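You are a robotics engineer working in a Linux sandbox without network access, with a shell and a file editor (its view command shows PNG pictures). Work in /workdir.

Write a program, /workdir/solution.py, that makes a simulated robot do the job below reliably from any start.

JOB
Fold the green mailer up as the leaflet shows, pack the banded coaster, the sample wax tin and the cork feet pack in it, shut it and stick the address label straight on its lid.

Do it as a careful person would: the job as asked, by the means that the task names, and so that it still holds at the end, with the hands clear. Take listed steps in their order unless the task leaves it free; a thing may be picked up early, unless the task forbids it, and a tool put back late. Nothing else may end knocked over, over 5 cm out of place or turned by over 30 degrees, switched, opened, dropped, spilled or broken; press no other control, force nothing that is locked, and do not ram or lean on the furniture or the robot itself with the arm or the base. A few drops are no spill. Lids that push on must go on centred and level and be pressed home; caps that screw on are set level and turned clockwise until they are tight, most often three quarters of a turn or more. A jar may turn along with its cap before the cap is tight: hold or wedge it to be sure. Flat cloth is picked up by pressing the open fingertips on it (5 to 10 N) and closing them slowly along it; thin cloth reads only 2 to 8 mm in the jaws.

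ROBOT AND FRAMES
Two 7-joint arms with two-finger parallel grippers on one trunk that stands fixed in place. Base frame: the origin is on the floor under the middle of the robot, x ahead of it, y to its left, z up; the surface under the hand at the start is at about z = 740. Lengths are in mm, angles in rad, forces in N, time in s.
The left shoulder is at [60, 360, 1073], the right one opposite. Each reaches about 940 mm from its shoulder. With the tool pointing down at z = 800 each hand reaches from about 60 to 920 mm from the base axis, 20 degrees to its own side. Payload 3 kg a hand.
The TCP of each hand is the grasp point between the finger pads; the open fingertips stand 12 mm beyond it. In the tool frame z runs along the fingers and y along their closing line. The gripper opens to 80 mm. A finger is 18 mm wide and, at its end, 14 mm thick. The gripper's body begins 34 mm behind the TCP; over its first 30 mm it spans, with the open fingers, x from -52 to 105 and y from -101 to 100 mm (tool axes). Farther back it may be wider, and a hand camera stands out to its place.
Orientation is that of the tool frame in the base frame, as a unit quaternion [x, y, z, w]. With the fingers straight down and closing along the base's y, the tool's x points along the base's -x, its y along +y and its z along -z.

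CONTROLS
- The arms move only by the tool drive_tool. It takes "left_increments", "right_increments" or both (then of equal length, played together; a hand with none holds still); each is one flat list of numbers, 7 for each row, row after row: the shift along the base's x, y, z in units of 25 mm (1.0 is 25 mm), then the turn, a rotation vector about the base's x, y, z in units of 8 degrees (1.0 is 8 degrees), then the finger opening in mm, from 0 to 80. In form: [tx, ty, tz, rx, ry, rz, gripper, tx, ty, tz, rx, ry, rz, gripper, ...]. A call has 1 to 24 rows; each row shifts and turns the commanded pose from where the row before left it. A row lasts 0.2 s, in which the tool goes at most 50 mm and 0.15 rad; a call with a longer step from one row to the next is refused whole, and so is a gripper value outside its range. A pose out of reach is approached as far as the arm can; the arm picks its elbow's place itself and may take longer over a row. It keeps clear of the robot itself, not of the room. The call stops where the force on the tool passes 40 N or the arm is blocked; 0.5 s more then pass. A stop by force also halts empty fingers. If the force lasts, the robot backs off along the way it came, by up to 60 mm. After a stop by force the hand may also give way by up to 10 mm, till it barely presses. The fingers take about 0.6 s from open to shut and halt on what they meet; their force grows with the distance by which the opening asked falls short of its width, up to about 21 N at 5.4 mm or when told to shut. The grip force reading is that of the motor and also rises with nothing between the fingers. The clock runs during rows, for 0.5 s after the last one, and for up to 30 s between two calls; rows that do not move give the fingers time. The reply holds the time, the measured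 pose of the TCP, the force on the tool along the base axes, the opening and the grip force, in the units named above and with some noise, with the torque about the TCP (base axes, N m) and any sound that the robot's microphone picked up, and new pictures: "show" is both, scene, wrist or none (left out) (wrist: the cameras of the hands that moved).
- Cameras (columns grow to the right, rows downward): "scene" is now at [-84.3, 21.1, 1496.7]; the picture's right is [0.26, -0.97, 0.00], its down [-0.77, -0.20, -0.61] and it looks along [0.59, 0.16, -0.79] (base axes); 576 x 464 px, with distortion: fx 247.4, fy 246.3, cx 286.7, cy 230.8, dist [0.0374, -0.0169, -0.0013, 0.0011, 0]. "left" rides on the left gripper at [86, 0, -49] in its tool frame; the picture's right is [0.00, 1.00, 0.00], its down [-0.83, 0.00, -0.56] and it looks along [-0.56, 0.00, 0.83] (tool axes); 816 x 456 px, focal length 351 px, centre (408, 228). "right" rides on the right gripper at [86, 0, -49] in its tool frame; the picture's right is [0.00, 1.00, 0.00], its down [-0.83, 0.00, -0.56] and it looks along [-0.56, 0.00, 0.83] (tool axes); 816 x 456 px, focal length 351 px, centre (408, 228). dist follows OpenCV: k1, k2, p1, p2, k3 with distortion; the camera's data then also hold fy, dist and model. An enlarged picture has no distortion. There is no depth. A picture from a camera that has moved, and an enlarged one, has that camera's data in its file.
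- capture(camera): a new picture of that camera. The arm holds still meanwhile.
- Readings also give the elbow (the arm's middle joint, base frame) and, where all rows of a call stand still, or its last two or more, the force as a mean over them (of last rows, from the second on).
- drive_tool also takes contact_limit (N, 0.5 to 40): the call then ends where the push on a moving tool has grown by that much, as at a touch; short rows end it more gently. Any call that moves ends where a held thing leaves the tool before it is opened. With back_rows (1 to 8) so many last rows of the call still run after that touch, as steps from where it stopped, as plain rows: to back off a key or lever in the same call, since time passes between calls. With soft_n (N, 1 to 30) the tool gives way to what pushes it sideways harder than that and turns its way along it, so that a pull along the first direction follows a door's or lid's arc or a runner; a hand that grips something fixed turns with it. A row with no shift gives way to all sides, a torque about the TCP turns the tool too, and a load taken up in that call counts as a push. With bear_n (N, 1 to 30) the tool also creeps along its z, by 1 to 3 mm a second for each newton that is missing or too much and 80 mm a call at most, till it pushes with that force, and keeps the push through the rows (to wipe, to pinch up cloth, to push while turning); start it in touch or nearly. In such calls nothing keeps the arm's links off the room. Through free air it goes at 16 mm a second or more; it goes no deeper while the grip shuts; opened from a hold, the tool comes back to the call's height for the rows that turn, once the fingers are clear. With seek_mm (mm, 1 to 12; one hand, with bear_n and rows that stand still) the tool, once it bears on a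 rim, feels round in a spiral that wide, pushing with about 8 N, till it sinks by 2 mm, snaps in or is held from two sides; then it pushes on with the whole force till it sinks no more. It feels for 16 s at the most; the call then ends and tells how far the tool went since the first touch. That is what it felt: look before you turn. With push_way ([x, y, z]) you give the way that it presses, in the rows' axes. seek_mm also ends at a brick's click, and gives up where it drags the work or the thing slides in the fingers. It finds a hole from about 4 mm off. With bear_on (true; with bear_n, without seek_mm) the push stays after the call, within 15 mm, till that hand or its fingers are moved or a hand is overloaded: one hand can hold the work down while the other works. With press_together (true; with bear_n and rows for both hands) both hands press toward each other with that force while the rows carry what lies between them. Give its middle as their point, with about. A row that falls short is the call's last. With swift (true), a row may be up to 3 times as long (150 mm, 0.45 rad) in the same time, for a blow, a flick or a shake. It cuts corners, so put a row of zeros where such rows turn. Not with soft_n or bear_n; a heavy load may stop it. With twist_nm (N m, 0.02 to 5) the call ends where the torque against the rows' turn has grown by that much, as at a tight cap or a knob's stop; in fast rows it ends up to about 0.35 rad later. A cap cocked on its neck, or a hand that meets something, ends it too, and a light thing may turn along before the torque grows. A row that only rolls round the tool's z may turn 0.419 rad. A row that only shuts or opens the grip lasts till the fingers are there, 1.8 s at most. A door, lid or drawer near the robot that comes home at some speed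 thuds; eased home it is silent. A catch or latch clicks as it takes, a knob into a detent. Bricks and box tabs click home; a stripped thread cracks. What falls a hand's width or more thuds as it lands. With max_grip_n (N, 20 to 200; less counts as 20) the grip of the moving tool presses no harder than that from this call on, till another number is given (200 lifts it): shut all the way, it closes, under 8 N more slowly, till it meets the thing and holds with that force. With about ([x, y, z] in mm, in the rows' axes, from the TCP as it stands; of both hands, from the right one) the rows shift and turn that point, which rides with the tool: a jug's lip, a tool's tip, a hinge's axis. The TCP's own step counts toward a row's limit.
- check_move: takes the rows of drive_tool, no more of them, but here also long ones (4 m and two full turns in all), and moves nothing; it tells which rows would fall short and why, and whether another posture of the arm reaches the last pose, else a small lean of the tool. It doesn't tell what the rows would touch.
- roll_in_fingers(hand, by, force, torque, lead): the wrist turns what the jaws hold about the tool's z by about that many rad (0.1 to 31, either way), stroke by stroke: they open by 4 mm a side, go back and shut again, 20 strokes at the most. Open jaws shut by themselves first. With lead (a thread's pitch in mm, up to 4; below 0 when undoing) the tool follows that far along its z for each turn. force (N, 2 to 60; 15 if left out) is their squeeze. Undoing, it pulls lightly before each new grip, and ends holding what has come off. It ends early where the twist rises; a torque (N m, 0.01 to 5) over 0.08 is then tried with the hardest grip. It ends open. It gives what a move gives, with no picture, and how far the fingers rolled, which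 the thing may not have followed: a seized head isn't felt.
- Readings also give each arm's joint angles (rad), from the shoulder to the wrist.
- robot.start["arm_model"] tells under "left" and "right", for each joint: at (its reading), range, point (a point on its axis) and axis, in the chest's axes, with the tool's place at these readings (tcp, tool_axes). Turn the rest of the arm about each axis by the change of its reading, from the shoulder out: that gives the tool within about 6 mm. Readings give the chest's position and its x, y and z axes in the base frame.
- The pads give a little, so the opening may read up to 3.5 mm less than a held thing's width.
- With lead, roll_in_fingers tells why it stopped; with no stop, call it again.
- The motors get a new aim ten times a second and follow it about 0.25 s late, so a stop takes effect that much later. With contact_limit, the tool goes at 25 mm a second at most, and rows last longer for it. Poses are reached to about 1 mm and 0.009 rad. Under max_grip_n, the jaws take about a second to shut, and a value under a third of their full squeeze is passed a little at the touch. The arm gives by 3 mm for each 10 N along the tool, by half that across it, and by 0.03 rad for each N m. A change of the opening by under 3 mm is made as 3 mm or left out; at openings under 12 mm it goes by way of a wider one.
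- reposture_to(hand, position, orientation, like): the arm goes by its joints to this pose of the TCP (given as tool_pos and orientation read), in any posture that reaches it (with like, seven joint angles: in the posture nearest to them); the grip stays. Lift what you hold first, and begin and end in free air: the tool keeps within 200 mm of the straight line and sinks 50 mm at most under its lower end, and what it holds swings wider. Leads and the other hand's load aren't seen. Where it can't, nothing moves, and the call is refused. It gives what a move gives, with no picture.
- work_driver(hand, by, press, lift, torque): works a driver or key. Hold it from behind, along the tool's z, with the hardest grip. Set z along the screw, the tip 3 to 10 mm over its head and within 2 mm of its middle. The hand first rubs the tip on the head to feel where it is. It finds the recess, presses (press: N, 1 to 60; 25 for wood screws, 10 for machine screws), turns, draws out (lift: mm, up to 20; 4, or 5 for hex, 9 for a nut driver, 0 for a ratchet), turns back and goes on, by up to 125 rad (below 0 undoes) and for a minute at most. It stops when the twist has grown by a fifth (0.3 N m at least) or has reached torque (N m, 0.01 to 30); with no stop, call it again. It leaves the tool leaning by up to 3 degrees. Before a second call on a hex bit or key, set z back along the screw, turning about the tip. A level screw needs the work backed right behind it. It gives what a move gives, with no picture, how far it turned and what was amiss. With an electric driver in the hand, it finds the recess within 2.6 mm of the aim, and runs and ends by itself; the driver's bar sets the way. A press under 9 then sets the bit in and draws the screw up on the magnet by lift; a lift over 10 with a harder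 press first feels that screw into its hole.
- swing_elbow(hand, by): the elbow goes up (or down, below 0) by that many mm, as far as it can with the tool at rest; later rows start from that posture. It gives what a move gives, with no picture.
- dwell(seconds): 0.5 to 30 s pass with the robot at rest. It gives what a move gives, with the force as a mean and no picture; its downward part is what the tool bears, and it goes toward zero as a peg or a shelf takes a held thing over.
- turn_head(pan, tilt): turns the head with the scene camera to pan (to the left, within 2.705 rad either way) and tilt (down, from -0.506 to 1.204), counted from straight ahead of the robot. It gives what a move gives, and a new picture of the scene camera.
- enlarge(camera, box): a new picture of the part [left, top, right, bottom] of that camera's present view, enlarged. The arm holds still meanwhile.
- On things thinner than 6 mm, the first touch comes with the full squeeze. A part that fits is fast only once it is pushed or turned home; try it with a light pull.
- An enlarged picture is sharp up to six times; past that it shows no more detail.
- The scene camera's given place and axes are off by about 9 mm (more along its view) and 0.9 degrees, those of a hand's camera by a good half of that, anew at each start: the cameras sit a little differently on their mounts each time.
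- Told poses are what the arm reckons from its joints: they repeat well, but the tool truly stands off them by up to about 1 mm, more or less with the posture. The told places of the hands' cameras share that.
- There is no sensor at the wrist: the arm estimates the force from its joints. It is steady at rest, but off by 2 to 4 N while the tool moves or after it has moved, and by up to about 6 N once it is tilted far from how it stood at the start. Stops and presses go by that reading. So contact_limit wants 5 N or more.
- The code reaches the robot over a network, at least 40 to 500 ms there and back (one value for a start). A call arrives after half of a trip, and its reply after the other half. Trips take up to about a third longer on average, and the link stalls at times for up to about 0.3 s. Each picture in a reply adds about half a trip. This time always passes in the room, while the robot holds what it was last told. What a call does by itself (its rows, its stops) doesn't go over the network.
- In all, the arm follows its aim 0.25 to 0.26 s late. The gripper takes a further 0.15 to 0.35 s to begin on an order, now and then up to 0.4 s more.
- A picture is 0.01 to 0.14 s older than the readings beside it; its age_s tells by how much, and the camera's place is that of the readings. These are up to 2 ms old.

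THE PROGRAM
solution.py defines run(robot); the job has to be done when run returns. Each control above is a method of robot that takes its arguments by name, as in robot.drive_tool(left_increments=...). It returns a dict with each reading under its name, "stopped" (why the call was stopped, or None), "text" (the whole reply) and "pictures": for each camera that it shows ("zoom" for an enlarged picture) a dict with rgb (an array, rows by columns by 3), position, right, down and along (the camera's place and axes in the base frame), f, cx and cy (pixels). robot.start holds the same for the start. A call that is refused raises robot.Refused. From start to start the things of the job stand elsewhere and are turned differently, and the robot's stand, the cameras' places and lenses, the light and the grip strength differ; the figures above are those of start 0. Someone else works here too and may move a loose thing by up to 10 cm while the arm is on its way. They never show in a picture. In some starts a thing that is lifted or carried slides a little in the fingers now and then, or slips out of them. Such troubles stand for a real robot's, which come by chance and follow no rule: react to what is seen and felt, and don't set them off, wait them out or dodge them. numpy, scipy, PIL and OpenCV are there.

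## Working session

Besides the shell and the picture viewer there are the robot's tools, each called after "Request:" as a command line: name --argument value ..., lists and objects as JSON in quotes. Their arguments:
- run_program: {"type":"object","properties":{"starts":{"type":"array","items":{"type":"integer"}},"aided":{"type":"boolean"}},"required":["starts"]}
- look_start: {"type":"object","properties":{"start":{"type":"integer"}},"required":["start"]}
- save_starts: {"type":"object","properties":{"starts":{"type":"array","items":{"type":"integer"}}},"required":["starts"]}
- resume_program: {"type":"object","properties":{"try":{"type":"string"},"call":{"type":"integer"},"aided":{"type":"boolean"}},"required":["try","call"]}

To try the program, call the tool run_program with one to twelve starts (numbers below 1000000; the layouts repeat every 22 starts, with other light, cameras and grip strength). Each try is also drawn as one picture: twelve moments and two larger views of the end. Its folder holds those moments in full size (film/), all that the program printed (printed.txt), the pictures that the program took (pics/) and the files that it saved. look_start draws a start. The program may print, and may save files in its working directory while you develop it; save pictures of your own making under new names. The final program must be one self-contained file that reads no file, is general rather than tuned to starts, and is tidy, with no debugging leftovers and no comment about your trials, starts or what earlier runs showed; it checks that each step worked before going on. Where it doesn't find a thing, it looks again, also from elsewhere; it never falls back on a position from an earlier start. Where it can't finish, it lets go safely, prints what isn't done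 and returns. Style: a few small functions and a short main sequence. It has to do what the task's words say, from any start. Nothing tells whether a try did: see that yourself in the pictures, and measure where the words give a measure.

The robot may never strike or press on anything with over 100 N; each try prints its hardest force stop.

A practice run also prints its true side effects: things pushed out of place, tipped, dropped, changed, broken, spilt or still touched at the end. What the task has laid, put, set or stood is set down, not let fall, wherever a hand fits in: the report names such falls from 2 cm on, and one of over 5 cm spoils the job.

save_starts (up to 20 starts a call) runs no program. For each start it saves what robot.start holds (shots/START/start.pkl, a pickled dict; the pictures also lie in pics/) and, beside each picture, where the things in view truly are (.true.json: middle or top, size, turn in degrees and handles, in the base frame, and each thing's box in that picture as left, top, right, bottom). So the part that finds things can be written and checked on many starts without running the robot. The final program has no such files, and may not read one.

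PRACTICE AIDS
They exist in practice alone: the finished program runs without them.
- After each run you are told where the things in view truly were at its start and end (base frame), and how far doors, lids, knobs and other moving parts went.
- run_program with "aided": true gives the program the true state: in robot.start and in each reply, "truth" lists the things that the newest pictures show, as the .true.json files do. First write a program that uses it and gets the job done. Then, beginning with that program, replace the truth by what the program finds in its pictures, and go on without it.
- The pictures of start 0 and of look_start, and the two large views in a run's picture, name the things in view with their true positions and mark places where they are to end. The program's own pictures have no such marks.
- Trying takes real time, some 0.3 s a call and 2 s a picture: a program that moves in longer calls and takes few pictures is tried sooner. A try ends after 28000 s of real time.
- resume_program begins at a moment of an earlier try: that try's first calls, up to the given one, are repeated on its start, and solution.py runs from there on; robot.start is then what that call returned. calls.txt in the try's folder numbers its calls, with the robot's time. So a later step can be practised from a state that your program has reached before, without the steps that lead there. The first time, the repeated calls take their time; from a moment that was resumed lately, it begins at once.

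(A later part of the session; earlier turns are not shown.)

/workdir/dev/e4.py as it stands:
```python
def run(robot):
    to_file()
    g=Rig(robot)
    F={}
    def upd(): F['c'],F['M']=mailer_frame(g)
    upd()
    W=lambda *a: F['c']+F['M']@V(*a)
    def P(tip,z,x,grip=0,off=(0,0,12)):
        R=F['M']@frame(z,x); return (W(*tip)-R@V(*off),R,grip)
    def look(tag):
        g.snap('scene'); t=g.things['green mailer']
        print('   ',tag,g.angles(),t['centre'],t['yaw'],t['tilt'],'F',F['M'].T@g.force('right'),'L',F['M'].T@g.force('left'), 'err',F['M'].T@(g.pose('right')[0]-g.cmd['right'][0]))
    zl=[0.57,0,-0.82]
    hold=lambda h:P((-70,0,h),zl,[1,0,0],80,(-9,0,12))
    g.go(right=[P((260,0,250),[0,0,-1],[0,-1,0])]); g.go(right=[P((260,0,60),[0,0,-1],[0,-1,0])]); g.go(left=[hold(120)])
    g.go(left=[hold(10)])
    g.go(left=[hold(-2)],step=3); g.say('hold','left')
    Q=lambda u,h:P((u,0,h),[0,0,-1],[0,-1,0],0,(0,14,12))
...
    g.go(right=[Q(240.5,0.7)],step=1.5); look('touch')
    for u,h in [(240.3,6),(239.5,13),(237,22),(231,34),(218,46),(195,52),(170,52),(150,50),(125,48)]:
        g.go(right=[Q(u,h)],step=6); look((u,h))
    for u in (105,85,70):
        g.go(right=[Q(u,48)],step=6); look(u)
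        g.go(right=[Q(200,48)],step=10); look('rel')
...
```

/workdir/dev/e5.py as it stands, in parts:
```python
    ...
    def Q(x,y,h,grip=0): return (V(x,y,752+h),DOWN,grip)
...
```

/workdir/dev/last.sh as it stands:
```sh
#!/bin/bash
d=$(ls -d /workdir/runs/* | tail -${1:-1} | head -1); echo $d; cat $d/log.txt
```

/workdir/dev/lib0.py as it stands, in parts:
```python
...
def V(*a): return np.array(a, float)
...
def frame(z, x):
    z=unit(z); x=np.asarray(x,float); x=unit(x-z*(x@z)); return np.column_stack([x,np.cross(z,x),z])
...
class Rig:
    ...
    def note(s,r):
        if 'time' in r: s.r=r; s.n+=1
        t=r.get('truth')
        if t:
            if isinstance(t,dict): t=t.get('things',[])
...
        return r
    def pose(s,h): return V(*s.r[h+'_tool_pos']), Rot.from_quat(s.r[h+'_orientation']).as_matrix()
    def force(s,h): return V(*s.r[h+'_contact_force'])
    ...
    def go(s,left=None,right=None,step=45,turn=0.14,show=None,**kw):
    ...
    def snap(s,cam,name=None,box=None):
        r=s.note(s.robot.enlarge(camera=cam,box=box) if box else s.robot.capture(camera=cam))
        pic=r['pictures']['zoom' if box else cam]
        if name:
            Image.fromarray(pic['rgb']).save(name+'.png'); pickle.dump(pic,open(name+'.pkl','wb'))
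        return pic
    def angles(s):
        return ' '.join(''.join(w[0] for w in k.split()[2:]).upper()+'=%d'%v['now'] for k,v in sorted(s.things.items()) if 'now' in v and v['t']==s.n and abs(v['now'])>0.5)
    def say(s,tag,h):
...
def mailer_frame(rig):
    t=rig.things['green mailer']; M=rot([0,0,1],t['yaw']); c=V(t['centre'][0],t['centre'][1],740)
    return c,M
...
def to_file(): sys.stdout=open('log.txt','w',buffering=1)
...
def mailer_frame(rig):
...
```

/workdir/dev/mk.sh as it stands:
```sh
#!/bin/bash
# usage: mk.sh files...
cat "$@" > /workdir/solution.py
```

```bash
cd /workdir; dev/last.sh
```

```text
/workdir/runs/017_start1
    down F [0.2 0.2 1.8] M [0.12, -0.01, 0.1] p [ 330.5 -210.4  752.3] err [ 0.5 -0.4  0.6] 0.0 [0. 0. 0.]
STOP stopped in row 4 (right hand): the force on the tool passed its limit at 40 N (the readings are from after the stop); the commanded pose is now the measured one
    ('slide', (1, 0)) F [-1.3  0.6  2.7] M [0.0, -0.16, -0.04] p [ 336.2 -210.3  752.4] err [0. 0. 0.] 10.0 [0.  0.1 0. ]
    down F [ 0.6 -0.5  4.8] M [0.06, 0.02, 0.1] p [ 330.3 -210.3  752.4] err [ 0.3 -0.3  0.7] 0.0 [0.  0.1 0. ]
    ('slide', (-1, 0)) F [2.  1.5 2.9] M [0.11, 0.05, 0.02] p [ 315.2 -209.6  752.4] err [0.2 0.4 0.7] 0.0 [0.  0.1 0.1]
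    down F [0.3 0.  3.8] M [0.21, 0.0, 0.17] p [ 330.2 -210.2  752.5] err [ 0.2 -0.2  0.8] 0.0 [0.  0.1 0.1]
STOP stopped in row 4 (right hand): the force on the tool passed its limit at 40 N (the readings are from after the stop); the commanded pose is now the measured one
    ('slide', (0, 1)) F [-0.8 -1.1  3.5] M [0.14, -0.14, 0.03] p [ 329.6 -205.2  752.4] err [0. 0. 0.] 0.0 [0. 0. 0.]
    down F [ 0.7 -0.1  5.5] M [0.31, -0.08, 0.08] p [ 329.7 -209.9  752.3] err [-0.3  0.1  0.6] 0.0 [ 0.  -0.1  0. ]
STOP stopped in row 3 (right hand): the force on the tool passed its limit at 40 N (the readings are from after the stop); the commanded pose is now the measured one
    ('slide', (0, -1)) F [-1.5 -0.1  4.5] M [0.1, -0.28, -0.1] p [ 329.8 -214.5  752.2] err [0. 0. 0.] 0.0 [0. 0. 0.]
    down F [-1.5  0.   2.4] M [0.11, -0.3, -0.11] p [ 330.6 -210.2  753.7] err [ 0.6 -0.2  1. ] 0.0 [ 0.  -0.1  0. ]
    ('bear', (1, 0)) F [-2.8 -0.7  2.2] M [0.19, -0.29, -0.1] p [ 345.4 -209.9  752.6] err [ 0.4  0.1 -0.1] 0.0 [ 0.  -0.1 -0.2]
    down F [0.1 0.9 1. ] M [0.03, 0.05, 0.07] p [ 330.3 -210.1  752.8] err [ 0.3 -0.1  0.1] 0.0 [ 0.  -0.1  0. ]
    ('bear', (-1, 0)) F [0.9 0.8 1.7] M [0.07, -0.1, -0.11] p [ 315.6 -210.6  752.5] err [ 0.6 -0.6 -0.2] 0.0 [ 0.   0.3 -0.1]
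    down F [0.9 0.4 3.8] M [0.11, -0.07, 0.08] p [ 330.1 -209.4  752.9] err [0.1 0.6 0.2] 0.0 [ 0.1 -0.1  0. ]
    ('bear', (0, 1)) F [-1.4 -2.4  0.6] M [0.38, -0.41, 0.22] p [ 330.4 -194.7  752.8] err [0.4 0.3 0.1] 0.0 [ 0.  -0.1  0. ]
    down F [-0.4  0.7  2.5] M [0.1, -0.08, 0.02] p [ 330.4 -210.1  752.6] err [ 0.4 -0.1 -0.1] 0.0 [ 0.1 -0.1  0. ]
    ('bear', (0, -1)) F [0.6 1.1 3.8] M [0.1, -0.07, -0.11] p [ 330.4 -225.6  753.2] err [ 0.4 -0.6  0.5] 0.0 [ 0.1 -0.1  0. ]
    0 F [-0.8 -0.9  2. ] M [0.28, -0.23, 0.01] p [ 329.7 -210.2  753.3] err [-0.3 -0.2 -0.2] 0.0 [0.  0.3 0. ]
    1 F [ 0.4 -0.3  2. ] M [0.27, -0.09, 0.06] p [ 329.5 -209.   753.2] err [-0.5  0.  -0.3] 0.0 [0.  0.3 0. ]
    2 F [ 0.3 -1.8  2. ] M [0.35, -0.05, 0.04] p [ 329.2 -207.8  753.3] err [-0.8  0.2 -0.2] 0.0 [0.  0.3 0. ]
    3 F [-1.2 -0.8  2.9] M [0.18, -0.13, -0.01] p [ 329.2 -207.   753.5] err [-0.8  0.   0. ] 0.0 [0.  0.3 0. ]
    4 F [ 0.3 -2.4  3.1] M [0.3, -0.02, 0.03] p [ 329.2 -206.1  753.4] err [-0.8 -0.1 -0.1] 0.0 [0.  0.3 0. ]
    5 F [-1.5 -2.5  1.5] M [0.37, -0.17, 0.02] p [ 330.1 -205.2  753.3] err [ 0.1 -0.2 -0.2] 0.0 [0.  0.3 0. ]
    6 F [-0.8 -1.3  1.2] M [0.22, -0.2, 0.04] p [ 330.  -203.9  753.3] err [ 0.   0.1 -0.2] 0.0 [0.  0.3 0. ]
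    7 F [-1.7 -1.5  2.9] M [0.27, -0.28, 0.0] p [ 329.9 -202.9  753.3] err [-0.1  0.1 -0.2] 0.0 [0.  0.3 0. ]
```

```bash
cd /workdir; python3 - <<'EOF'
s=open('dev/e4.py').read()
s=s.replace("g.go(right=[Q(240.5,0.7)],step=1.5)","g.go(right=[Q(240.5,0.7)],step=1.5,bear_n=2); g.say('edge','right')")
s=s.replace("g.go(left=[hold(-2)],step=3)","g.go(left=[hold(4)],step=3); g.go(left=[(None,)]*3,bear_n=15,push_way=[0,0,-1],bear_on=True); print(g.r['text'])")
open('dev/e4.py','w').write(s)
EOF
dev/mk.sh dev/lib0.py dev/e4.py
```

```text
(no output)
```

Request:
run_program --starts '[1]' --aided true

```text
start 1: the program ran to its end; ended at 62 s after 47 calls; force stops 1, the hardest at 40 N; side effects: pk box is still touched; picture: runs/018_start1/film.png
truly, at the start (base frame, mm): green mailer middle [410.0, 85.0, 741.0], turned -99.0 degrees; banded coaster middle [322.0, 318.0, 791.0], turned -90.0 degrees; green mailer inside top [414.0, 84.0, 743.0], turned -99.0 degrees; sample wax tin middle [341.0, 425.0, 748.0], turned -175.0 degrees; cork feet pack middle [503.0, 432.0, 748.0], turned 126.0 degrees; address label middle [426.0, -325.0, 815.0], turned -77.0 degrees; green mailer left inner wall middle [443.0, 292.0, 741.0], turned to 0.0 degrees (shut 90.0, open 0.0); green mailer left wall top middle [437.0, 257.0, 741.0], turned to 0.0 degrees (shut 90.0, open 0.0); coaster stand middle [322.0, 318.0, 748.0], turned -80.0 degrees; green mailer tuck flap middle [693.0, 40.0, 741.0], turned to -0.0 degrees (shut 90.0, open 0.0); green mailer right lid wing middle [584.0, -61.0, 741.0], turned to 0.0 degrees (shut 90.0, open 0.0); green mailer left outer wall middle [432.0, 220.0, 741.0], turned to 0.0 degrees (shut 90.0, open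 0.0); green mailer lid middle [601.0, 55.0, 741.0], turned to -0.0 degrees (shut 90.0, open 0.0); green mailer left front ear middle [335.0, 227.0, 741.0], turned to -0.0 degrees (shut 90.0, open 0.0); green mailer left back ear middle [525.0, 197.0, 741.0], turned to 0.0 degrees (shut 90.0, open 0.0); mailer leaflet middle [650.0, -335.0, 873.0], turned -94.0 degrees
truly, at the end (base frame, mm): green mailer middle [433.0, 177.0, 741.0], turned -101.0 degrees; banded coaster middle [315.0, 363.0, 791.0], turned 108.0 degrees; green mailer inside top [437.0, 176.0, 743.0], turned -101.0 degrees; sample wax tin middle [341.0, 428.0, 748.0], turned -180.0 degrees; cork feet pack middle [505.0, 447.0, 748.0], turned 138.0 degrees; address label middle [426.0, -325.0, 815.0], turned -77.0 degrees; green mailer front wall middle [337.0, 195.0, 742.0], turned to 0.1 degrees (shut 90.0, open 0.0); green mailer back wall middle [529.0, 159.0, 741.0], turned to -0.0 degrees (shut 90.0, open 0.0); green mailer right outer wall middle [407.0, 42.0, 741.0], turned to 0.0 degrees (shut 90.0, open 0.0); green mailer right inner wall middle [396.0, -16.0, 768.0], turned to 52.1 degrees (shut 90.0, open 0.0); green mailer right front ear middle [314.0, 69.0, 742.0], turned to 0.0 degrees (shut 90.0, open 0.0); green mailer right back ear middle [503.0, 33.0, 742.0], turned to 0.0 degrees (shut 90.0, open 0.0); green mailer right wall top middle [400.0, 6.0, 742.0], turned to 1.3 degrees (shut 90.0, open 0.0); green mailer left outer wall middle [458.0, 312.0, 742.0], turned to 0.0 degrees (shut 90.0, open 0.0); green mailer left front ear middle [362.0, 321.0, 742.0], turned to 0.2 degrees (shut 90.0, open 0.0); green mailer left back ear middle [551.0, 286.0, 742.0], turned to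 0.1 degrees (shut 90.0, open 0.0)
truly, parts that move: green mailer left inner wall turns from 90 (shut) to 0 (open) degrees: 0 at the start, 0 to 0 on the way, -0 at the end; green mailer left wall top turns from 90 (shut) to 0 (open) degrees: 0 at the start, 0 to 0 on the way, 0 at the end; green mailer tuck flap turns from 90 (shut) to 0 (open) degrees: -0 at the start, -0 to -0 on the way, -0 at the end; green mailer right lid wing turns from 90 (shut) to 0 (open) degrees: 0 at the start, 0 to 0 on the way, 0 at the end; green mailer left outer wall turns from 90 (shut) to 0 (open) degrees: 0 at the start, 0 to 0.1 on the way, 0 at the end; green mailer lid turns from 90 (shut) to 0 (open) degrees: -0 at the start, -0 to -0 on the way, -0 at the end; green mailer left front ear turns from 90 (shut) to 0 (open) degrees: -0 at the start, -0 to 0.2 on the way, 0.2 at the end; green mailer left back ear turns from 90 (shut) to 0 (open) degrees: 0 at the start, 0 to 0.1 on the way, 0.1 at the end
```

```bash
cd /workdir; dev/last.sh
```

```text
/workdir/runs/018_start1
time: 9.9
left_tool_pos: [421.0, 153.1, 757.7]
left_orientation: [-0.618, 0.727, -0.194, -0.228]
left_contact_force: [-4.4, 0.6, 15.4]
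left_mean force: [-3.96, 0.62, 13.24]
left_still pressing with: 15
left_moment: [0.37, 0.05, 0.13]
left_grip_width: 80.0
left_grasp_force: 0.1
left_joint angles: [0.208, 0.419, 0.206, 2.508, 1.449, 0.513, 0.408]
left_elbow: [253.9, 302.1, 1328.9]
right_tool_pos: [368.3, -171.7, 812.1]
right_orientation: [0.08, 0.997, 0.001, 0.0]
right_contact_force: [1.1, 0.1, 0.7]
right_mean force: [1.07, 0.15, 0.7]
right_moment: [0.14, -0.02, -0.01]
right_grip_width: 0.0
right_grasp_force: 32.1
right_joint angles: [0.382, 0.106, 0.145, 2.833, -0.072, 0.202, 0.759]
right_elbow: [161.9, -306.1, 1379.1]
left joints allow a turn about the tool's z of: [4.014, -1.571]
chest position: [-0.4, -0.1, 1073.0]
chest axes: [[1.0, 0.0, 0.0003], [0.0, 1.0, 0.0001], [-0.0003, -0.0001, 1.0]]
head pan, tilt: [0.086, 0.967]
hold left t 9.9 p [421.  153.1 757.7] err [ 0.1 -0.5 -1.3] F [-4.4  0.6 15.4] g 80.0
down right t 12.7 p [ 368.5 -172.3  752.2] err [-0.2 -0.6 -0.5] F [-0.7  0.5  4.2] g 0.0
edge right t 14.1 p [ 369.  -167.1  753.3] err [-0.6 -0.8  0.6] F [-2.1 -3.4  3.2] g 0.0
    touch  [410.0, 85.0, 741.0] -99.0 0 F [ 3.7 -1.5  3.2] L [-0.  -4.3 15.3] err [ 0.9 -0.5  0.6]
    (240.3, 6) RIW=0 ROW=1 RWT=0 [410.0, 85.0, 741.0] -99.0 0 F [2.5 1.  0.4] L [-0.2 -3.8 14.5] err [ 0.9 -0.5  1.1]
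    (239.5, 13) RIW=1 ROW=3 RWT=2 [410.0, 85.0, 741.0] -99.0 0 F [ 1.8  1.2 -0.1] L [-0.5 -3.7 14.5] err [ 0.9 -0.6  1.1]
    (237, 22) RIW=4 ROW=4 RWT=5 [411.0, 85.0, 741.0] -99.0 0 F [ 3.8 -0.3  0.8] L [-0.2 -4.  15.2] err [ 1.9 -0.5  1.1]
    (231, 34) RIW=11 ROW=2 RWT=11 [411.0, 85.0, 741.0] -99.0 0 F [6.9 1.4 4.1] L [-1.  -3.6 14.6] err [ 2.3 -0.9  1.1]
    (218, 46) RIW=28 RWT=16 [411.0, 86.0, 741.0] -99.0 0 F [11.8 -0.4  7.2] L [-1.5 -3.4 14.7] err [ 2.6 -1.   2.7]
    (195, 52) RIW=67 RWT=1 [411.0, 88.0, 741.0] -99.0 0 F [11.8 -3.3 21.4] L [-3.1 -1.9 15. ] err [ 1.2 -0.3  8. ]
    (170, 52) RIW=80 RWT=13 [411.0, 88.0, 741.0] -99.0 0 F [ 4.1 -0.6  4.3] L [-2.  -1.8 16.5] err [ 0.6 -0.6  1.2]
    (150, 50) RIW=102 ROW=3 [411.0, 88.0, 741.0] -99.0 0 F [ 2.3 -0.3  0. ] L [-2.8 -2.  16.2] err [-0.1 -0.5  1.6]
    (125, 48) RIW=123 ROW=8 [411.0, 88.0, 741.0] -99.0 0 F [2.6 0.8 3.2] L [-2.1 -1.3 13.4] err [0.6 0.2 1.6]
    105 RIW=125 ROW=0 [411.0, 88.0, 741.0] -99.0 0 F [ 1.2 -0.6  2.9] L [-2.5 -2.  16.3] err [ 0.8 -0.3  1.3]
STOP stopped in row 7 (right hand): the force on the tool passed its limit at 40 N (the readings are from after the stop); the commanded pose is now the measured one
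    rel RIW=93 [412.0, 88.0, 741.0] -99.0 0 F [-1.3  0.9  7.3] L [ 0.3 -3.3  3.8] err [0. 0. 0.]
    10 s  [412.0, 88.0, 741.0] -99.0 0 F [-1.5 -0.2  3.6] L [ 0.  -2.7  3.3] err [ 0.4 -0.2  0.3]
    85 RIW=67 RWT=3 [412.0, 87.0, 741.0] -99.0 0 F [ 1.1 -0.7  1.9] L [ 0.7 -2.2  3.1] err [ 0.7 -1.7 -2.1]
    rel RIW=42 [412.0, 87.0, 741.0] -99.0 0 F [-2.4  0.7  1.6] L [ 0.2 -1.9  3. ] err [ 1.1 -1.6 -1.4]
    10 s RIW=42 [412.0, 87.0, 741.0] -99.0 0 F [-2.3  0.9  1.8] L [ 0.1 -1.8  2.8] err [ 0.9 -1.6 -1.3]
    70 RIW=52 RWT=1 [433.0, 177.0, 741.0] -101.0 0 F [0.5 0.6 1. ] L [0.1 0.2 2.2] err [ 1.9 -2.2 -1.8]
    rel RIW=52 RWT=1 [433.0, 177.0, 741.0] -101.0 0 F [-1.3  0.4  3. ] L [-0.3 -0.4  2.3] err [ 1.8 -1.6 -1.4]
    10 s RIW=52 RWT=1 [433.0, 177.0, 741.0] -101.0 0 F [-1.1  0.1  2.8] L [ 0.  -0.2  2.1] err [ 1.7 -1.8 -1.6]
```

```bash
cd /workdir; cat > dev/e3.py <<'EOF'
def run(robot):
    to_file()
    g=Rig(robot)
    F={}
    def upd(): F['c'],F['M']=mailer_frame(g)
    upd()
    W=lambda *a: F['c']+F['M']@V(*a)
    def P(tip,z,x,grip=0,off=(0,0,12)):
        R=F['M']@frame(z,x); return (W(*tip)-R@V(*off),R,grip)
    def look(tag):
        g.snap('scene'); t=g.things['green mailer']
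        print('   ',tag,g.angles(),t['centre'],t['yaw'],t['tilt'],'F',F['M'].T@g.force('right'),'L',F['M'].T@g.force('left'), 'err',F['M'].T@(g.pose('right')[0]-g.cmd['right'][0]))
    zl=[0.57,0,-0.82]
    hold=lambda h:P((-25,0,h),zl,[1,0,0],80,(-9,0,12))
    g.go(right=[P((125,-143,250),[0,0,-1],[0,-1,0])]); g.go(right=[P((120,-110,60),[0,0,-1],[1,0,0])]); g.go(left=[hold(120)])
    g.go(left=[hold(10)])
    g.go(left=[hold(4)],step=3); g.go(left=[(None,)]*3,bear_n=20,push_way=[0,0,-1],bear_on=True)
    L=66.4
    def arc(a,press,dz=0): 
        a=np.radians(a); return P((60,-63.8-(L-press)*np.cos(a),(L-press)*np.sin(a)+dz),z,x,grip,off)
    z,x,grip,off=[0,0,-1],[1,0,0],0,(0,-14,12)
    press=3
    g.go(right=[arc(0,-4,30)]); g.go(right=[arc(0,-4,6)]); g.go(right=[arc(0,-4,1)],step=2); g.say('down','right')
    g.go(right=[arc(0,press,1)],step=1.5,bear_n=2); look('push')
    for a in (4,8,16,24,32,40,50,60):
        g.go(right=[arc(a,press+a/20,1.5)],step=5); look(a)
    g.go(right=[arc(60,-10)],step=5); look('rel')
    def push(a,h):
        a=np.radians(a); return P((60,-63.8-h/np.tan(a)-1.5,h+1.5),z,x,grip,off)
    if g.things['green mailer front wall']['now']<15: return
    back=P((60,-150,50),z,x,grip,off)
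    g.go(right=[P((60,-150,70),z,x,grip,off),P((60,-150,10),z,x,grip,off),P((60,-110,30),z,x,grip,off)],step=10)
    for a in (70,90,110,125):
        g.go(right=[push(a,45)],step=10); look(('push',a))
        g.go(right=[back],step=10); look('rel')
    g.note(robot.dwell(seconds=20)); look('20 s')
EOF
dev/mk.sh dev/lib0.py dev/e3.py
```

```text
(no output)
```

Request:
run_program --starts '[1]' --aided true

```text
start 1: the program ran to its end; ended at 28 s after 29 calls; force stops 0; side effects: pk box is still touched; picture: runs/019_start1/film.png
truly, at the start (base frame, mm): green mailer middle [410.0, 85.0, 741.0], turned -99.0 degrees; banded coaster middle [322.0, 318.0, 791.0], turned -90.0 degrees; green mailer inside top [414.0, 84.0, 743.0], turned -99.0 degrees; sample wax tin middle [341.0, 425.0, 748.0], turned -175.0 degrees; cork feet pack middle [503.0, 432.0, 748.0], turned 126.0 degrees; address label middle [426.0, -325.0, 815.0], turned -77.0 degrees; green mailer left inner wall middle [443.0, 292.0, 741.0], turned to 0.0 degrees (shut 90.0, open 0.0); green mailer left wall top middle [437.0, 257.0, 741.0], turned to 0.0 degrees (shut 90.0, open 0.0); coaster stand middle [322.0, 318.0, 748.0], turned -80.0 degrees; green mailer tuck flap middle [693.0, 40.0, 741.0], turned to -0.0 degrees (shut 90.0, open 0.0); green mailer right lid wing middle [584.0, -61.0, 741.0], turned to 0.0 degrees (shut 90.0, open 0.0); green mailer left outer wall middle [432.0, 220.0, 741.0], turned to 0.0 degrees (shut 90.0, open 0.0); green mailer lid middle [601.0, 55.0, 741.0], turned to -0.0 degrees (shut 90.0, open 0.0); green mailer left front ear middle [335.0, 227.0, 741.0], turned to -0.0 degrees (shut 90.0, open 0.0); green mailer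 left back ear middle [525.0, 197.0, 741.0], turned to 0.0 degrees (shut 90.0, open 0.0); mailer leaflet middle [650.0, -335.0, 873.0], turned -94.0 degrees
truly, at the end (base frame, mm): green mailer middle [411.0, 85.0, 741.0], turned -99.0 degrees; banded coaster middle [322.0, 318.0, 791.0], turned -90.0 degrees; green mailer inside top [415.0, 84.0, 743.0], turned -99.0 degrees; sample wax tin middle [341.0, 425.0, 748.0], turned -175.0 degrees; cork feet pack middle [503.0, 432.0, 748.0], turned 126.0 degrees; address label middle [426.0, -325.0, 815.0], turned -77.0 degrees; green mailer front wall middle [315.0, 99.0, 741.0], turned to 0.0 degrees (shut 90.0, open 0.0); green mailer back wall middle [508.0, 70.0, 741.0], turned to 0.0 degrees (shut 90.0, open 0.0); green mailer right front ear middle [297.0, -28.0, 742.0], turned to 0.0 degrees (shut 90.0, open 0.0); green mailer left outer wall middle [432.0, 220.0, 741.0], turned to 0.0 degrees (shut 90.0, open 0.0); green mailer left front ear middle [336.0, 226.0, 742.0], turned to 0.0 degrees (shut 90.0, open 0.0); green mailer left back ear middle [526.0, 198.0, 742.0], turned to 0.0 degrees (shut 90.0, open 0.0); green mailer left wall top middle [437.0, 257.0, 742.0], turned to -0.0 degrees (shut 90.0, open 0.0); green mailer right outer wall middle [391.0, -51.0, 741.0], turned to 0.0 degrees (shut 90.0, open 0.0); green mailer right back ear middle [487.0, -57.0, 742.0], turned to 0.0 degrees (shut 90.0, open 0.0); green mailer left inner wall middle [443.0, 292.0, 742.0], turned to -0.0 degrees (shut 90.0, open 0.0)
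truly, parts that move: green mailer left inner wall turns from 90 (shut) to 0 (open) degrees: 0 at the start, 0 to 0 on the way, -0 at the end; green mailer left wall top turns from 90 (shut) to 0 (open) degrees: 0 at the start, 0 to 0 on the way, -0 at the end; green mailer tuck flap turns from 90 (shut) to 0 (open) degrees: -0 at the start, -0 to -0 on the way, -0 at the end; green mailer right lid wing turns from 90 (shut) to 0 (open) degrees: 0 at the start, 0 to 0 on the way, 0 at the end; green mailer left outer wall turns from 90 (shut) to 0 (open) degrees: 0 at the start, 0 to 0 on the way, 0 at the end; green mailer lid turns from 90 (shut) to 0 (open) degrees: -0 at the start, -0 to -0 on the way, -0 at the end; green mailer left front ear turns from 90 (shut) to 0 (open) degrees: -0 at the start, -0 to -0 on the way, 0 at the end; green mailer left back ear turns from 90 (shut) to 0 (open) degrees: 0 at the start, 0 to 0 on the way, 0 at the end
```

```bash
cd /workdir; dev/last.sh
```

```text
/workdir/runs/019_start1
down right t 16.3 p [254.3  48.7 753.8] err [ 0.2 -0.5  0.8] F [-0.7 -1.   3.2] g 0.0
    push  [411.0, 85.0, 741.0] -99.0 0 F [ 0.1 -4.9  1.3] L [-0.  -4.3 20.4] err [ 0.2 -1.7  1.3]
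    4 FW=3 [411.0, 85.0, 741.0] -99.0 0 F [ 0.3 -3.4  1.3] L [-0.4 -4.5 18.1] err [ 0.3 -1.9 -0. ]
    8 FW=6 [411.0, 85.0, 741.0] -99.0 0 F [ 1.2 -3.  -1.4] L [-0.3 -4.3 20.7] err [ 0.3 -1.4 -0.1]
    16  [411.0, 85.0, 741.0] -99.0 0 F [ 0.8 -1.6  1. ] L [-0.6 -2.1 20.6] err [0.2 0.3 0.2]
    24  [411.0, 85.0, 741.0] -99.0 0 F [ 0.2 -2.5  0.9] L [-0.5 -2.  20.1] err [0.1 0.4 0.8]
    32  [411.0, 85.0, 741.0] -99.0 0 F [ 1.7 -1.1 -1.1] L [-0.7 -2.4 21.1] err [0.5 0.4 1.1]
    40  [411.0, 85.0, 741.0] -99.0 0 F [-0.3 -1.   2. ] L [-0.5 -2.  20.2] err [0.8 0.6 0.7]
    50  [411.0, 85.0, 741.0] -99.0 0 F [ 0.4 -1.1  0.5] L [-0.  -1.6 19.8] err [-0.2  0.5  1.5]
    60  [411.0, 85.0, 741.0] -99.0 0 F [ 2.3 -0.   2.5] L [-0.5 -2.3 20.8] err [ 0.5 -0.1  0.9]
    rel  [411.0, 85.0, 741.0] -99.0 0 F [ 0.8  1.3 -2. ] L [-0.4 -1.5 19.9] err [0.6 0.4 1.2]
```

```bash
cd /workdir; ls; ls dev runs; cat dev/lib0.py; cat dev/mk.sh dev/last.sh
```

```text
dev
pics
runs
shots
solution.py
start0
dev:
e1.py
e2.py
e3.py
e4.py
e5.py
last.sh
lib0.py
mk.sh
rect.py

runs:
002_start1
003_start1
004_start1
005_start2
006_start1
007_start1
008_start1
009_start1
010_start1
011_start1
012_start1
013_start1
014_start1
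015_start1
016_start1
017_start1
018_start1
019_start1
import numpy as np, cv2, pickle
from scipy.spatial.transform import Rotation as Rot
from PIL import Image
np.set_printoptions(precision=1, suppress=True, linewidth=160)
def V(*a): return np.array(a, float)
def unit(v): v=np.asarray(v,float); return v/np.linalg.norm(v)
def frame(z, x):
    z=unit(z); x=np.asarray(x,float); x=unit(x-z*(x@z)); return np.column_stack([x,np.cross(z,x),z])
def rot(axis, deg): return Rot.from_rotvec(unit(axis)*np.radians(deg)).as_matrix()
DOWN=frame([0,0,-1],[-1,0,0])
class Rig:
    def __init__(s, robot):
        s.robot=robot; s.r=robot.start; s.grip={h:float(np.clip(s.r[h+'_grip_width'],0,80)) for h in('left','right')}
        s.n=0; s.things={}; s.cmd={h:s.pose(h) for h in('left','right')}
        s.note(s.r)
    def note(s,r):
        if 'time' in r: s.r=r; s.n+=1
        t=r.get('truth')
        if t:
            if isinstance(t,dict): t=t.get('things',[])
            for x in t: s.things[x['name']]=dict(x,t=s.n)
        return r
    def pose(s,h): return V(*s.r[h+'_tool_pos']), Rot.from_quat(s.r[h+'_orientation']).as_matrix()
    def force(s,h): return V(*s.r[h+'_contact_force'])
    def rows(s,h,way,step,turn):
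        p,R=s.cmd[h]; g=s.grip[h]; out=[]
        for w in way:
            q=p if w[0] is None else np.asarray(w[0],float); Q=R if len(w)<2 or w[1] is None else w[1]
            g=g if len(w)<3 or w[2] is None else w[2]
            rv=Rot.from_matrix(Q@R.T).as_rotvec()
            n=max(1,int(np.ceil(max(np.linalg.norm(q-p)/step,np.linalg.norm(rv)/turn))))
            out+=[[*((q-p)/n/25),*(np.degrees(rv)/n/8),g]]*n
            p,R=q,Q
        s.grip[h]=g; s.cmd[h]=(p,R)
        return out
    def go(s,left=None,right=None,step=45,turn=0.14,show=None,**kw):
        rows={h:s.rows(h,w,step,turn) for h,w in(('left',left),('right',right)) if w}
        n=max(map(len,rows.values()))
        for h in rows: rows[h]+=[[0]*6+[s.grip[h]]]*(n-len(rows[h]))
        for i in range(0,n,24):
            a={h+'_increments':[float(x) for r in rows[h][i:i+24] for x in r] for h in rows}
            if show and i+24>=n: a['show']=show
            r=s.note(s.robot.drive_tool(**a,**kw))
            if r['stopped']:
                print('STOP',r['stopped'])
                for h in rows: s.cmd[h]=s.pose(h)
                break
            extra=[l for l in r['text'].split('\n') if not l.startswith(('time','left_','right_','chest','head','left joints','right joints','stops so'))]
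            if extra: print('NOTE',extra)
        for h in rows:
            if np.linalg.norm(s.pose(h)[0]-s.cmd[h][0])>16: print('SHORT',h,s.pose(h)[0]-s.cmd[h][0]); s.cmd[h]=s.pose(h)
        return r
    def snap(s,cam,name=None,box=None):
        r=s.note(s.robot.enlarge(camera=cam,box=box) if box else s.robot.capture(camera=cam))
        pic=r['pictures']['zoom' if box else cam]
        if name:
            Image.fromarray(pic['rgb']).save(name+'.png'); pickle.dump(pic,open(name+'.pkl','wb'))
        return pic
    def angles(s):
        return ' '.join(''.join(w[0] for w in k.split()[2:]).upper()+'=%d'%v['now'] for k,v in sorted(s.things.items()) if 'now' in v and v['t']==s.n and abs(v['now'])>0.5)
    def say(s,tag,h):
        p,R=s.pose(h); print(tag,h,'t',s.r['time'],'p',p,'err',p-s.cmd[h][0],'F',s.force(h),'g',s.r[h+'_grip_width'])
def cam_pose(eye, at, up_hint):
    """tool pose that puts hand camera at eye looking at `at`; picture down ~ up_hint"""
    a=unit(np.asarray(at,float)-eye); C=frame(a,np.cross(up_hint,a))  # columns right, down, along
    T=np.column_stack([V(0,1,0),unit([-0.827,0,-0.563]),unit([-0.563,0,0.827])])
    R=C@T.T
    return np.asarray(eye,float)-R@V(86,0,-49),R
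def mailer_frame(rig):
    t=rig.things['green mailer']; M=rot([0,0,1],t['yaw']); c=V(t['centre'][0],t['centre'][1],740)
    return c,M
import sys
def to_file(): sys.stdout=open('log.txt','w',buffering=1)
PIV={'left outer wall':(-103.2,0),'right outer wall':(103.2,0),'front wall':(0,-63.8),'back wall':(0,63.8)}
FLAT={'left wall top':(-170.2,0,'left outer wall'),'right wall top':(170.2,0,'right outer wall')}
def mailer_frame(rig):
    t=rig.things['green mailer']; n=t['t']
    A=[(0,0)]; B=[t['centre'][:2]]
    for k,a in PIV.items():
        x=rig.things.get('green mailer '+k)
        if x and x['t']==n: A.append(a); B.append(x['pivot'][:2])
    for k,a in FLAT.items():
        x=rig.things.get('green mailer '+k); y=rig.things.get('green mailer '+a[2])
        if x and y and x['t']==n==y['t'] and abs(y['now'])<2: A.append(a[:2]); B.append(x['pivot'][:2])
    A=np.array(A,float); B=np.array(B,float); a=A-A.mean(0); b=B-B.mean(0)
    yaw=t['yaw']
    if len(A)>2:
        y2=np.degrees(np.arctan2((a[:,0]*b[:,1]-a[:,1]*b[:,0]).sum(),(a*b).sum())); yaw=np.clip(y2,yaw-0.5,yaw+0.5)
    M=rot([0,0,1],yaw); c=B.mean(0)-M[:2,:2]@A.mean(0)
    return V(c[0],c[1],740),M
#!/bin/bash
# usage: mk.sh files...
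cat "$@" > /workdir/solution.py
#!/bin/bash
d=$(ls -d /workdir/runs/* | tail -${1:-1} | head -1); echo $d; cat $d/log.txt
```

```bash
cd /workdir; cat dev/e5.py; ls shots/0 shots/0/pics; python3 -c "
import json
d=json.load(open('shots/0/pics/000_scene.true.json'))
print(json.dumps(d)[:6000])"
```

```text
def run(robot):
    to_file()
    g=Rig(robot)
    def Q(x,y,h,grip=0): return (V(x,y,752+h),DOWN,grip)
    def st(tag):
        print('   ',tag,'F',g.force('right'),'M',g.r['right_moment'],'p',g.pose('right')[0],'err',(g.pose('right')[0]-g.cmd['right'][0]),g.r['right_grip_width'],np.degrees(Rot.from_matrix(g.pose('right')[1]@DOWN.T).as_rotvec()))
    X,Y=330,-210
    g.go(right=[Q(X,Y,260)]); g.go(right=[Q(X,Y,10)])
    for d in [(1,0),(-1,0),(0,1),(0,-1)]:
        g.go(right=[Q(X,Y,3)],step=3); g.go(right=[Q(X,Y,-0.3)],step=1); st('down')
        g.go(right=[Q(X+15*d[0],Y+15*d[1],-0.3)],step=3); st(('slide',d))
        g.go(right=[(g.cmd['right'][0]+V(0,0,4),)],step=3); g.cmd['right']=g.pose('right')
    for d in [(1,0),(-1,0),(0,1),(0,-1)]:
        g.go(right=[Q(X,Y,3)],step=3); g.go(right=[Q(X,Y,0.7)],step=1); st('down')
        g.go(right=[Q(X+15*d[0],Y+15*d[1],0.7)],step=3,bear_n=3); st(('bear',d)); 
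        g.go(right=[(g.cmd['right'][0]+V(0,0,6),)],step=3); g.cmd['right']=g.pose('right')
    g.go(right=[Q(X,Y,1.5)],step=3)
    for k in range(8):
        g.go(right=[Q(X,Y+k*1.0,1.5)],step=3); st(k)
shots/0:
pics
start.pkl

shots/0/pics:
000_left.json
000_left.png
000_left.true.json
000_right.json
000_right.png
000_right.true.json
000_scene.json
000_scene.png
000_scene.true.json
{"time_s": 0.0, "things": [{"name": "green mailer", "centre": [469.0, 180.0, 741.0], "size": [206.0, 128.0, 3.0], "yaw": -64.0, "tilt": 0, "foot_top_z": [740.0, 743.0], "box": [254, 212, 313, 246]}, {"name": "banded coaster", "centre": [320.0, 432.0, 791.0], "size": [95.0, 95.0, 12.0], "yaw": -90.0, "tilt": 90, "foot_top_z": [744.0, 839.0], "box": [195, 217, 210, 254]}, {"name": "green mailer inside", "top": [473.0, 182.0, 743.0], "size": [162.0, 101.0], "yaw": -64.0}, {"name": "sample wax tin", "centre": [639.0, 539.0, 748.0], "size": [44.0, 44.0, 16.0], "yaw": -21.0, "tilt": 0, "foot_top_z": [740.0, 756.0], "box": [210, 177, 221, 186]}, {"name": "cork feet pack", "centre": [426.0, 489.0, 748.0], "size": [70.0, 36.0, 16.0], "yaw": -139.0, "tilt": 0, "foot_top_z": [740.0, 756.0], "box": [198, 210, 212, 227]}, {"name": "address label", "centre": [408.0, -210.0, 815.0], "size": [76.0, 114.0, 0.0], "yaw": -100.0, "tilt": 0, "foot_top_z": [814.0, 816.0], "box": [377, 236, 408, 272]}, {"name": "green mailer right outer wall", "centre": [530.0, 57.0, 741.0], "moves": "turns", "axis": [-0.9, -0.44, 0.0], "pivot": [515.0, 87.0, 741.0], "now": 0.0, "shut_open": [90.0, 0.0], "box": [305, 209, 330, 237]}, {"name": "green mailer right front ear", "centre": [440.0, 22.0, 741.0], "handles": [[454.0, 3.0, 741.0]], "moves": "turns", "axis": [-0.9, -0.44, 0.0], "pivot": [425.0, 47.0, 741.0], "now": -0.0, "shut_open":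 [90.0, 0.0], "box": [312, 235, 331, 251]}, {"name": "green mailer right wall top", "centre": [546.0, 24.0, 741.0], "moves": "turns", "axis": [-0.9, -0.44, 0.0], "pivot": [544.0, 27.0, 741.0], "now": 0.0, "shut_open": [90.0, 0.0], "box": [321, 210, 331, 233]}, {"name": "green mailer left inner wall", "centre": [376.0, 368.0, 741.0], "handles": [[365.0, 391.0, 741.0]], "moves": "turns", "axis": [0.9, 0.44, 0.0], "pivot": [390.0, 339.0, 741.0], "now": 0.0, "shut_open": [90.0, 0.0], "box": [218, 222, 238, 250]}, {"name": "coaster stand", "centre": [320.0, 432.0, 748.0], "size": [60.0, 80.0, 16.0], "yaw": -54.0, "tilt": 0, "foot_top_z": [740.0, 756.0], "box": [195, 232, 217, 254]}, {"name": "green mailer right inner wall", "centre": [562.0, -9.0, 741.0], "handles": [[573.0, -31.0, 741.0]], "moves": "turns", "axis": [-0.9, -0.44, 0.0], "pivot": [547.0, 21.0, 741.0], "now": 0.0, "shut_open": [90.0, 0.0], "box": [323, 208, 347, 233]}, {"name": "green mailer left wall top", "centre": [392.0, 336.0, 741.0], "moves": "turns", "axis": [0.9, 0.44, 0.0], "pivot": [393.0, 332.0, 741.0], "now": 0.0, "shut_open": [90.0, 0.0], "box": [236, 222, 240, 248]}, {"name": "green mailer left back ear", "centre": [498.0, 338.0, 741.0], "handles": [[484.0, 357.0, 741.0]], "moves": "turns", "axis": [0.9, 0.44, 0.0], "pivot": [513.0, 313.0, 741.0], "now": 0.0, "shut_open": [90.0, 0.0], "box": [239, 208, 255, 221]}, {"name": "green mailer front wall", "centre": [382.0, 137.0, 741.0], "moves": "turns", "axis": [-0.44, 0.9, 0.0], "pivot": [412.0, 151.0, 741.0], "now": 0.0, "shut_open": [90.0, 0.0], "box": [259, 237, 317, 261]}, {"name": "green mailer left outer wall", "centre": [408.0, 303.0, 741.0], "moves": "turns", "axis": [0.9, 0.44, 0.0], "pivot": [423.0, 272.0, 741.0], "now": 0.0, "shut_open": [90.0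, 0.0], "box": [237, 219, 258, 248]}]}
```

```bash
cd /workdir; ls start0/pics pics runs/019_start1 runs/002_start1/* | head -80; cat dev/e4.py | head -80
```

```text
runs/002_start1/calls.txt
runs/002_start1/coaster.png
runs/002_start1/feeder.png
runs/002_start1/film.png
runs/002_start1/leaf.png
runs/002_start1/leafA.png
runs/002_start1/leafB.png
runs/002_start1/leafC.png
runs/002_start1/leafD.png
runs/002_start1/mailer.png
runs/002_start1/printed.txt
runs/002_start1/solution.py

pics:
a.png
leaf.png
m_scene.png
oth.png
rect.png

runs/002_start1/film:
00_0s.png
01_0s.png
02_0s.png
03_0s.png
04_0s.png
05_0s.png
06_2s.png
07_2s.png
08_2s.png
09_2s.png
10_2s.png
11_2s.png

runs/002_start1/pics:
000_left.json
000_left.png
000_right.json
000_right.png
000_scene.json
000_scene.png
001_zoom.json
001_zoom.png
002_zoom.json
002_zoom.png
003_zoom.json
003_zoom.png
004_zoom.json
004_zoom.png
005_zoom.json
005_zoom.png
006_zoom.json
006_zoom.png
007_zoom.json
007_zoom.png
008_zoom.json
008_zoom.png

runs/019_start1:
calls.txt
film
film.png
log.txt
pics
printed.txt
solution.py

start0/pics:
000_left.json
000_left.png
000_right.json
000_right.png
000_scene.json
000_scene.png
def run(robot):
    to_file()
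    g=Rig(robot)
    F={}
    def upd(): F['c'],F['M']=mailer_frame(g)
    upd()
    W=lambda *a: F['c']+F['M']@V(*a)
    def P(tip,z,x,grip=0,off=(0,0,12)):
        R=F['M']@frame(z,x); return (W(*tip)-R@V(*off),R,grip)
    def look(tag):
        g.snap('scene'); t=g.things['green mailer']
        print('   ',tag,g.angles(),t['centre'],t['yaw'],t['tilt'],'F',F['M'].T@g.force('right'),'L',F['M'].T@g.force('left'), 'err',F['M'].T@(g.pose('right')[0]-g.cmd['right'][0]))
    zl=[0.57,0,-0.82]
    hold=lambda h:P((-70,0,h),zl,[1,0,0],80,(-9,0,12))
    g.go(right=[P((260,0,250),[0,0,-1],[0,-1,0])]); g.go(right=[P((260,0,60),[0,0,-1],[0,-1,0])]); g.go(left=[hold(120)])
    g.go(left=[hold(10)])
    g.go(left=[hold(4)],step=3); g.go(left=[(None,)]*3,bear_n=15,push_way=[0,0,-1],bear_on=True); print(g.r['text']); g.say('hold','left')
    Q=lambda u,h:P((u,0,h),[0,0,-1],[0,-1,0],0,(0,14,12))
    g.go(right=[Q(246,30)]); g.go(right=[Q(246,6)]); g.go(right=[Q(246,0.7)],step=2); g.say('down','right')
    g.go(right=[Q(240.5,0.7)],step=1.5,bear_n=2); g.say('edge','right'); look('touch')
    for u,h in [(240.3,6),(239.5,13),(237,22),(231,34),(218,46),(195,52),(170,52),(150,50),(125,48)]:
        g.go(right=[Q(u,h)],step=6); look((u,h))
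    for u in (105,85,70):
        g.go(right=[Q(u,48)],step=6); look(u)
        g.go(right=[Q(200,48)],step=10); look('rel')
        g.note(robot.dwell(seconds=5)); look('10 s')
```

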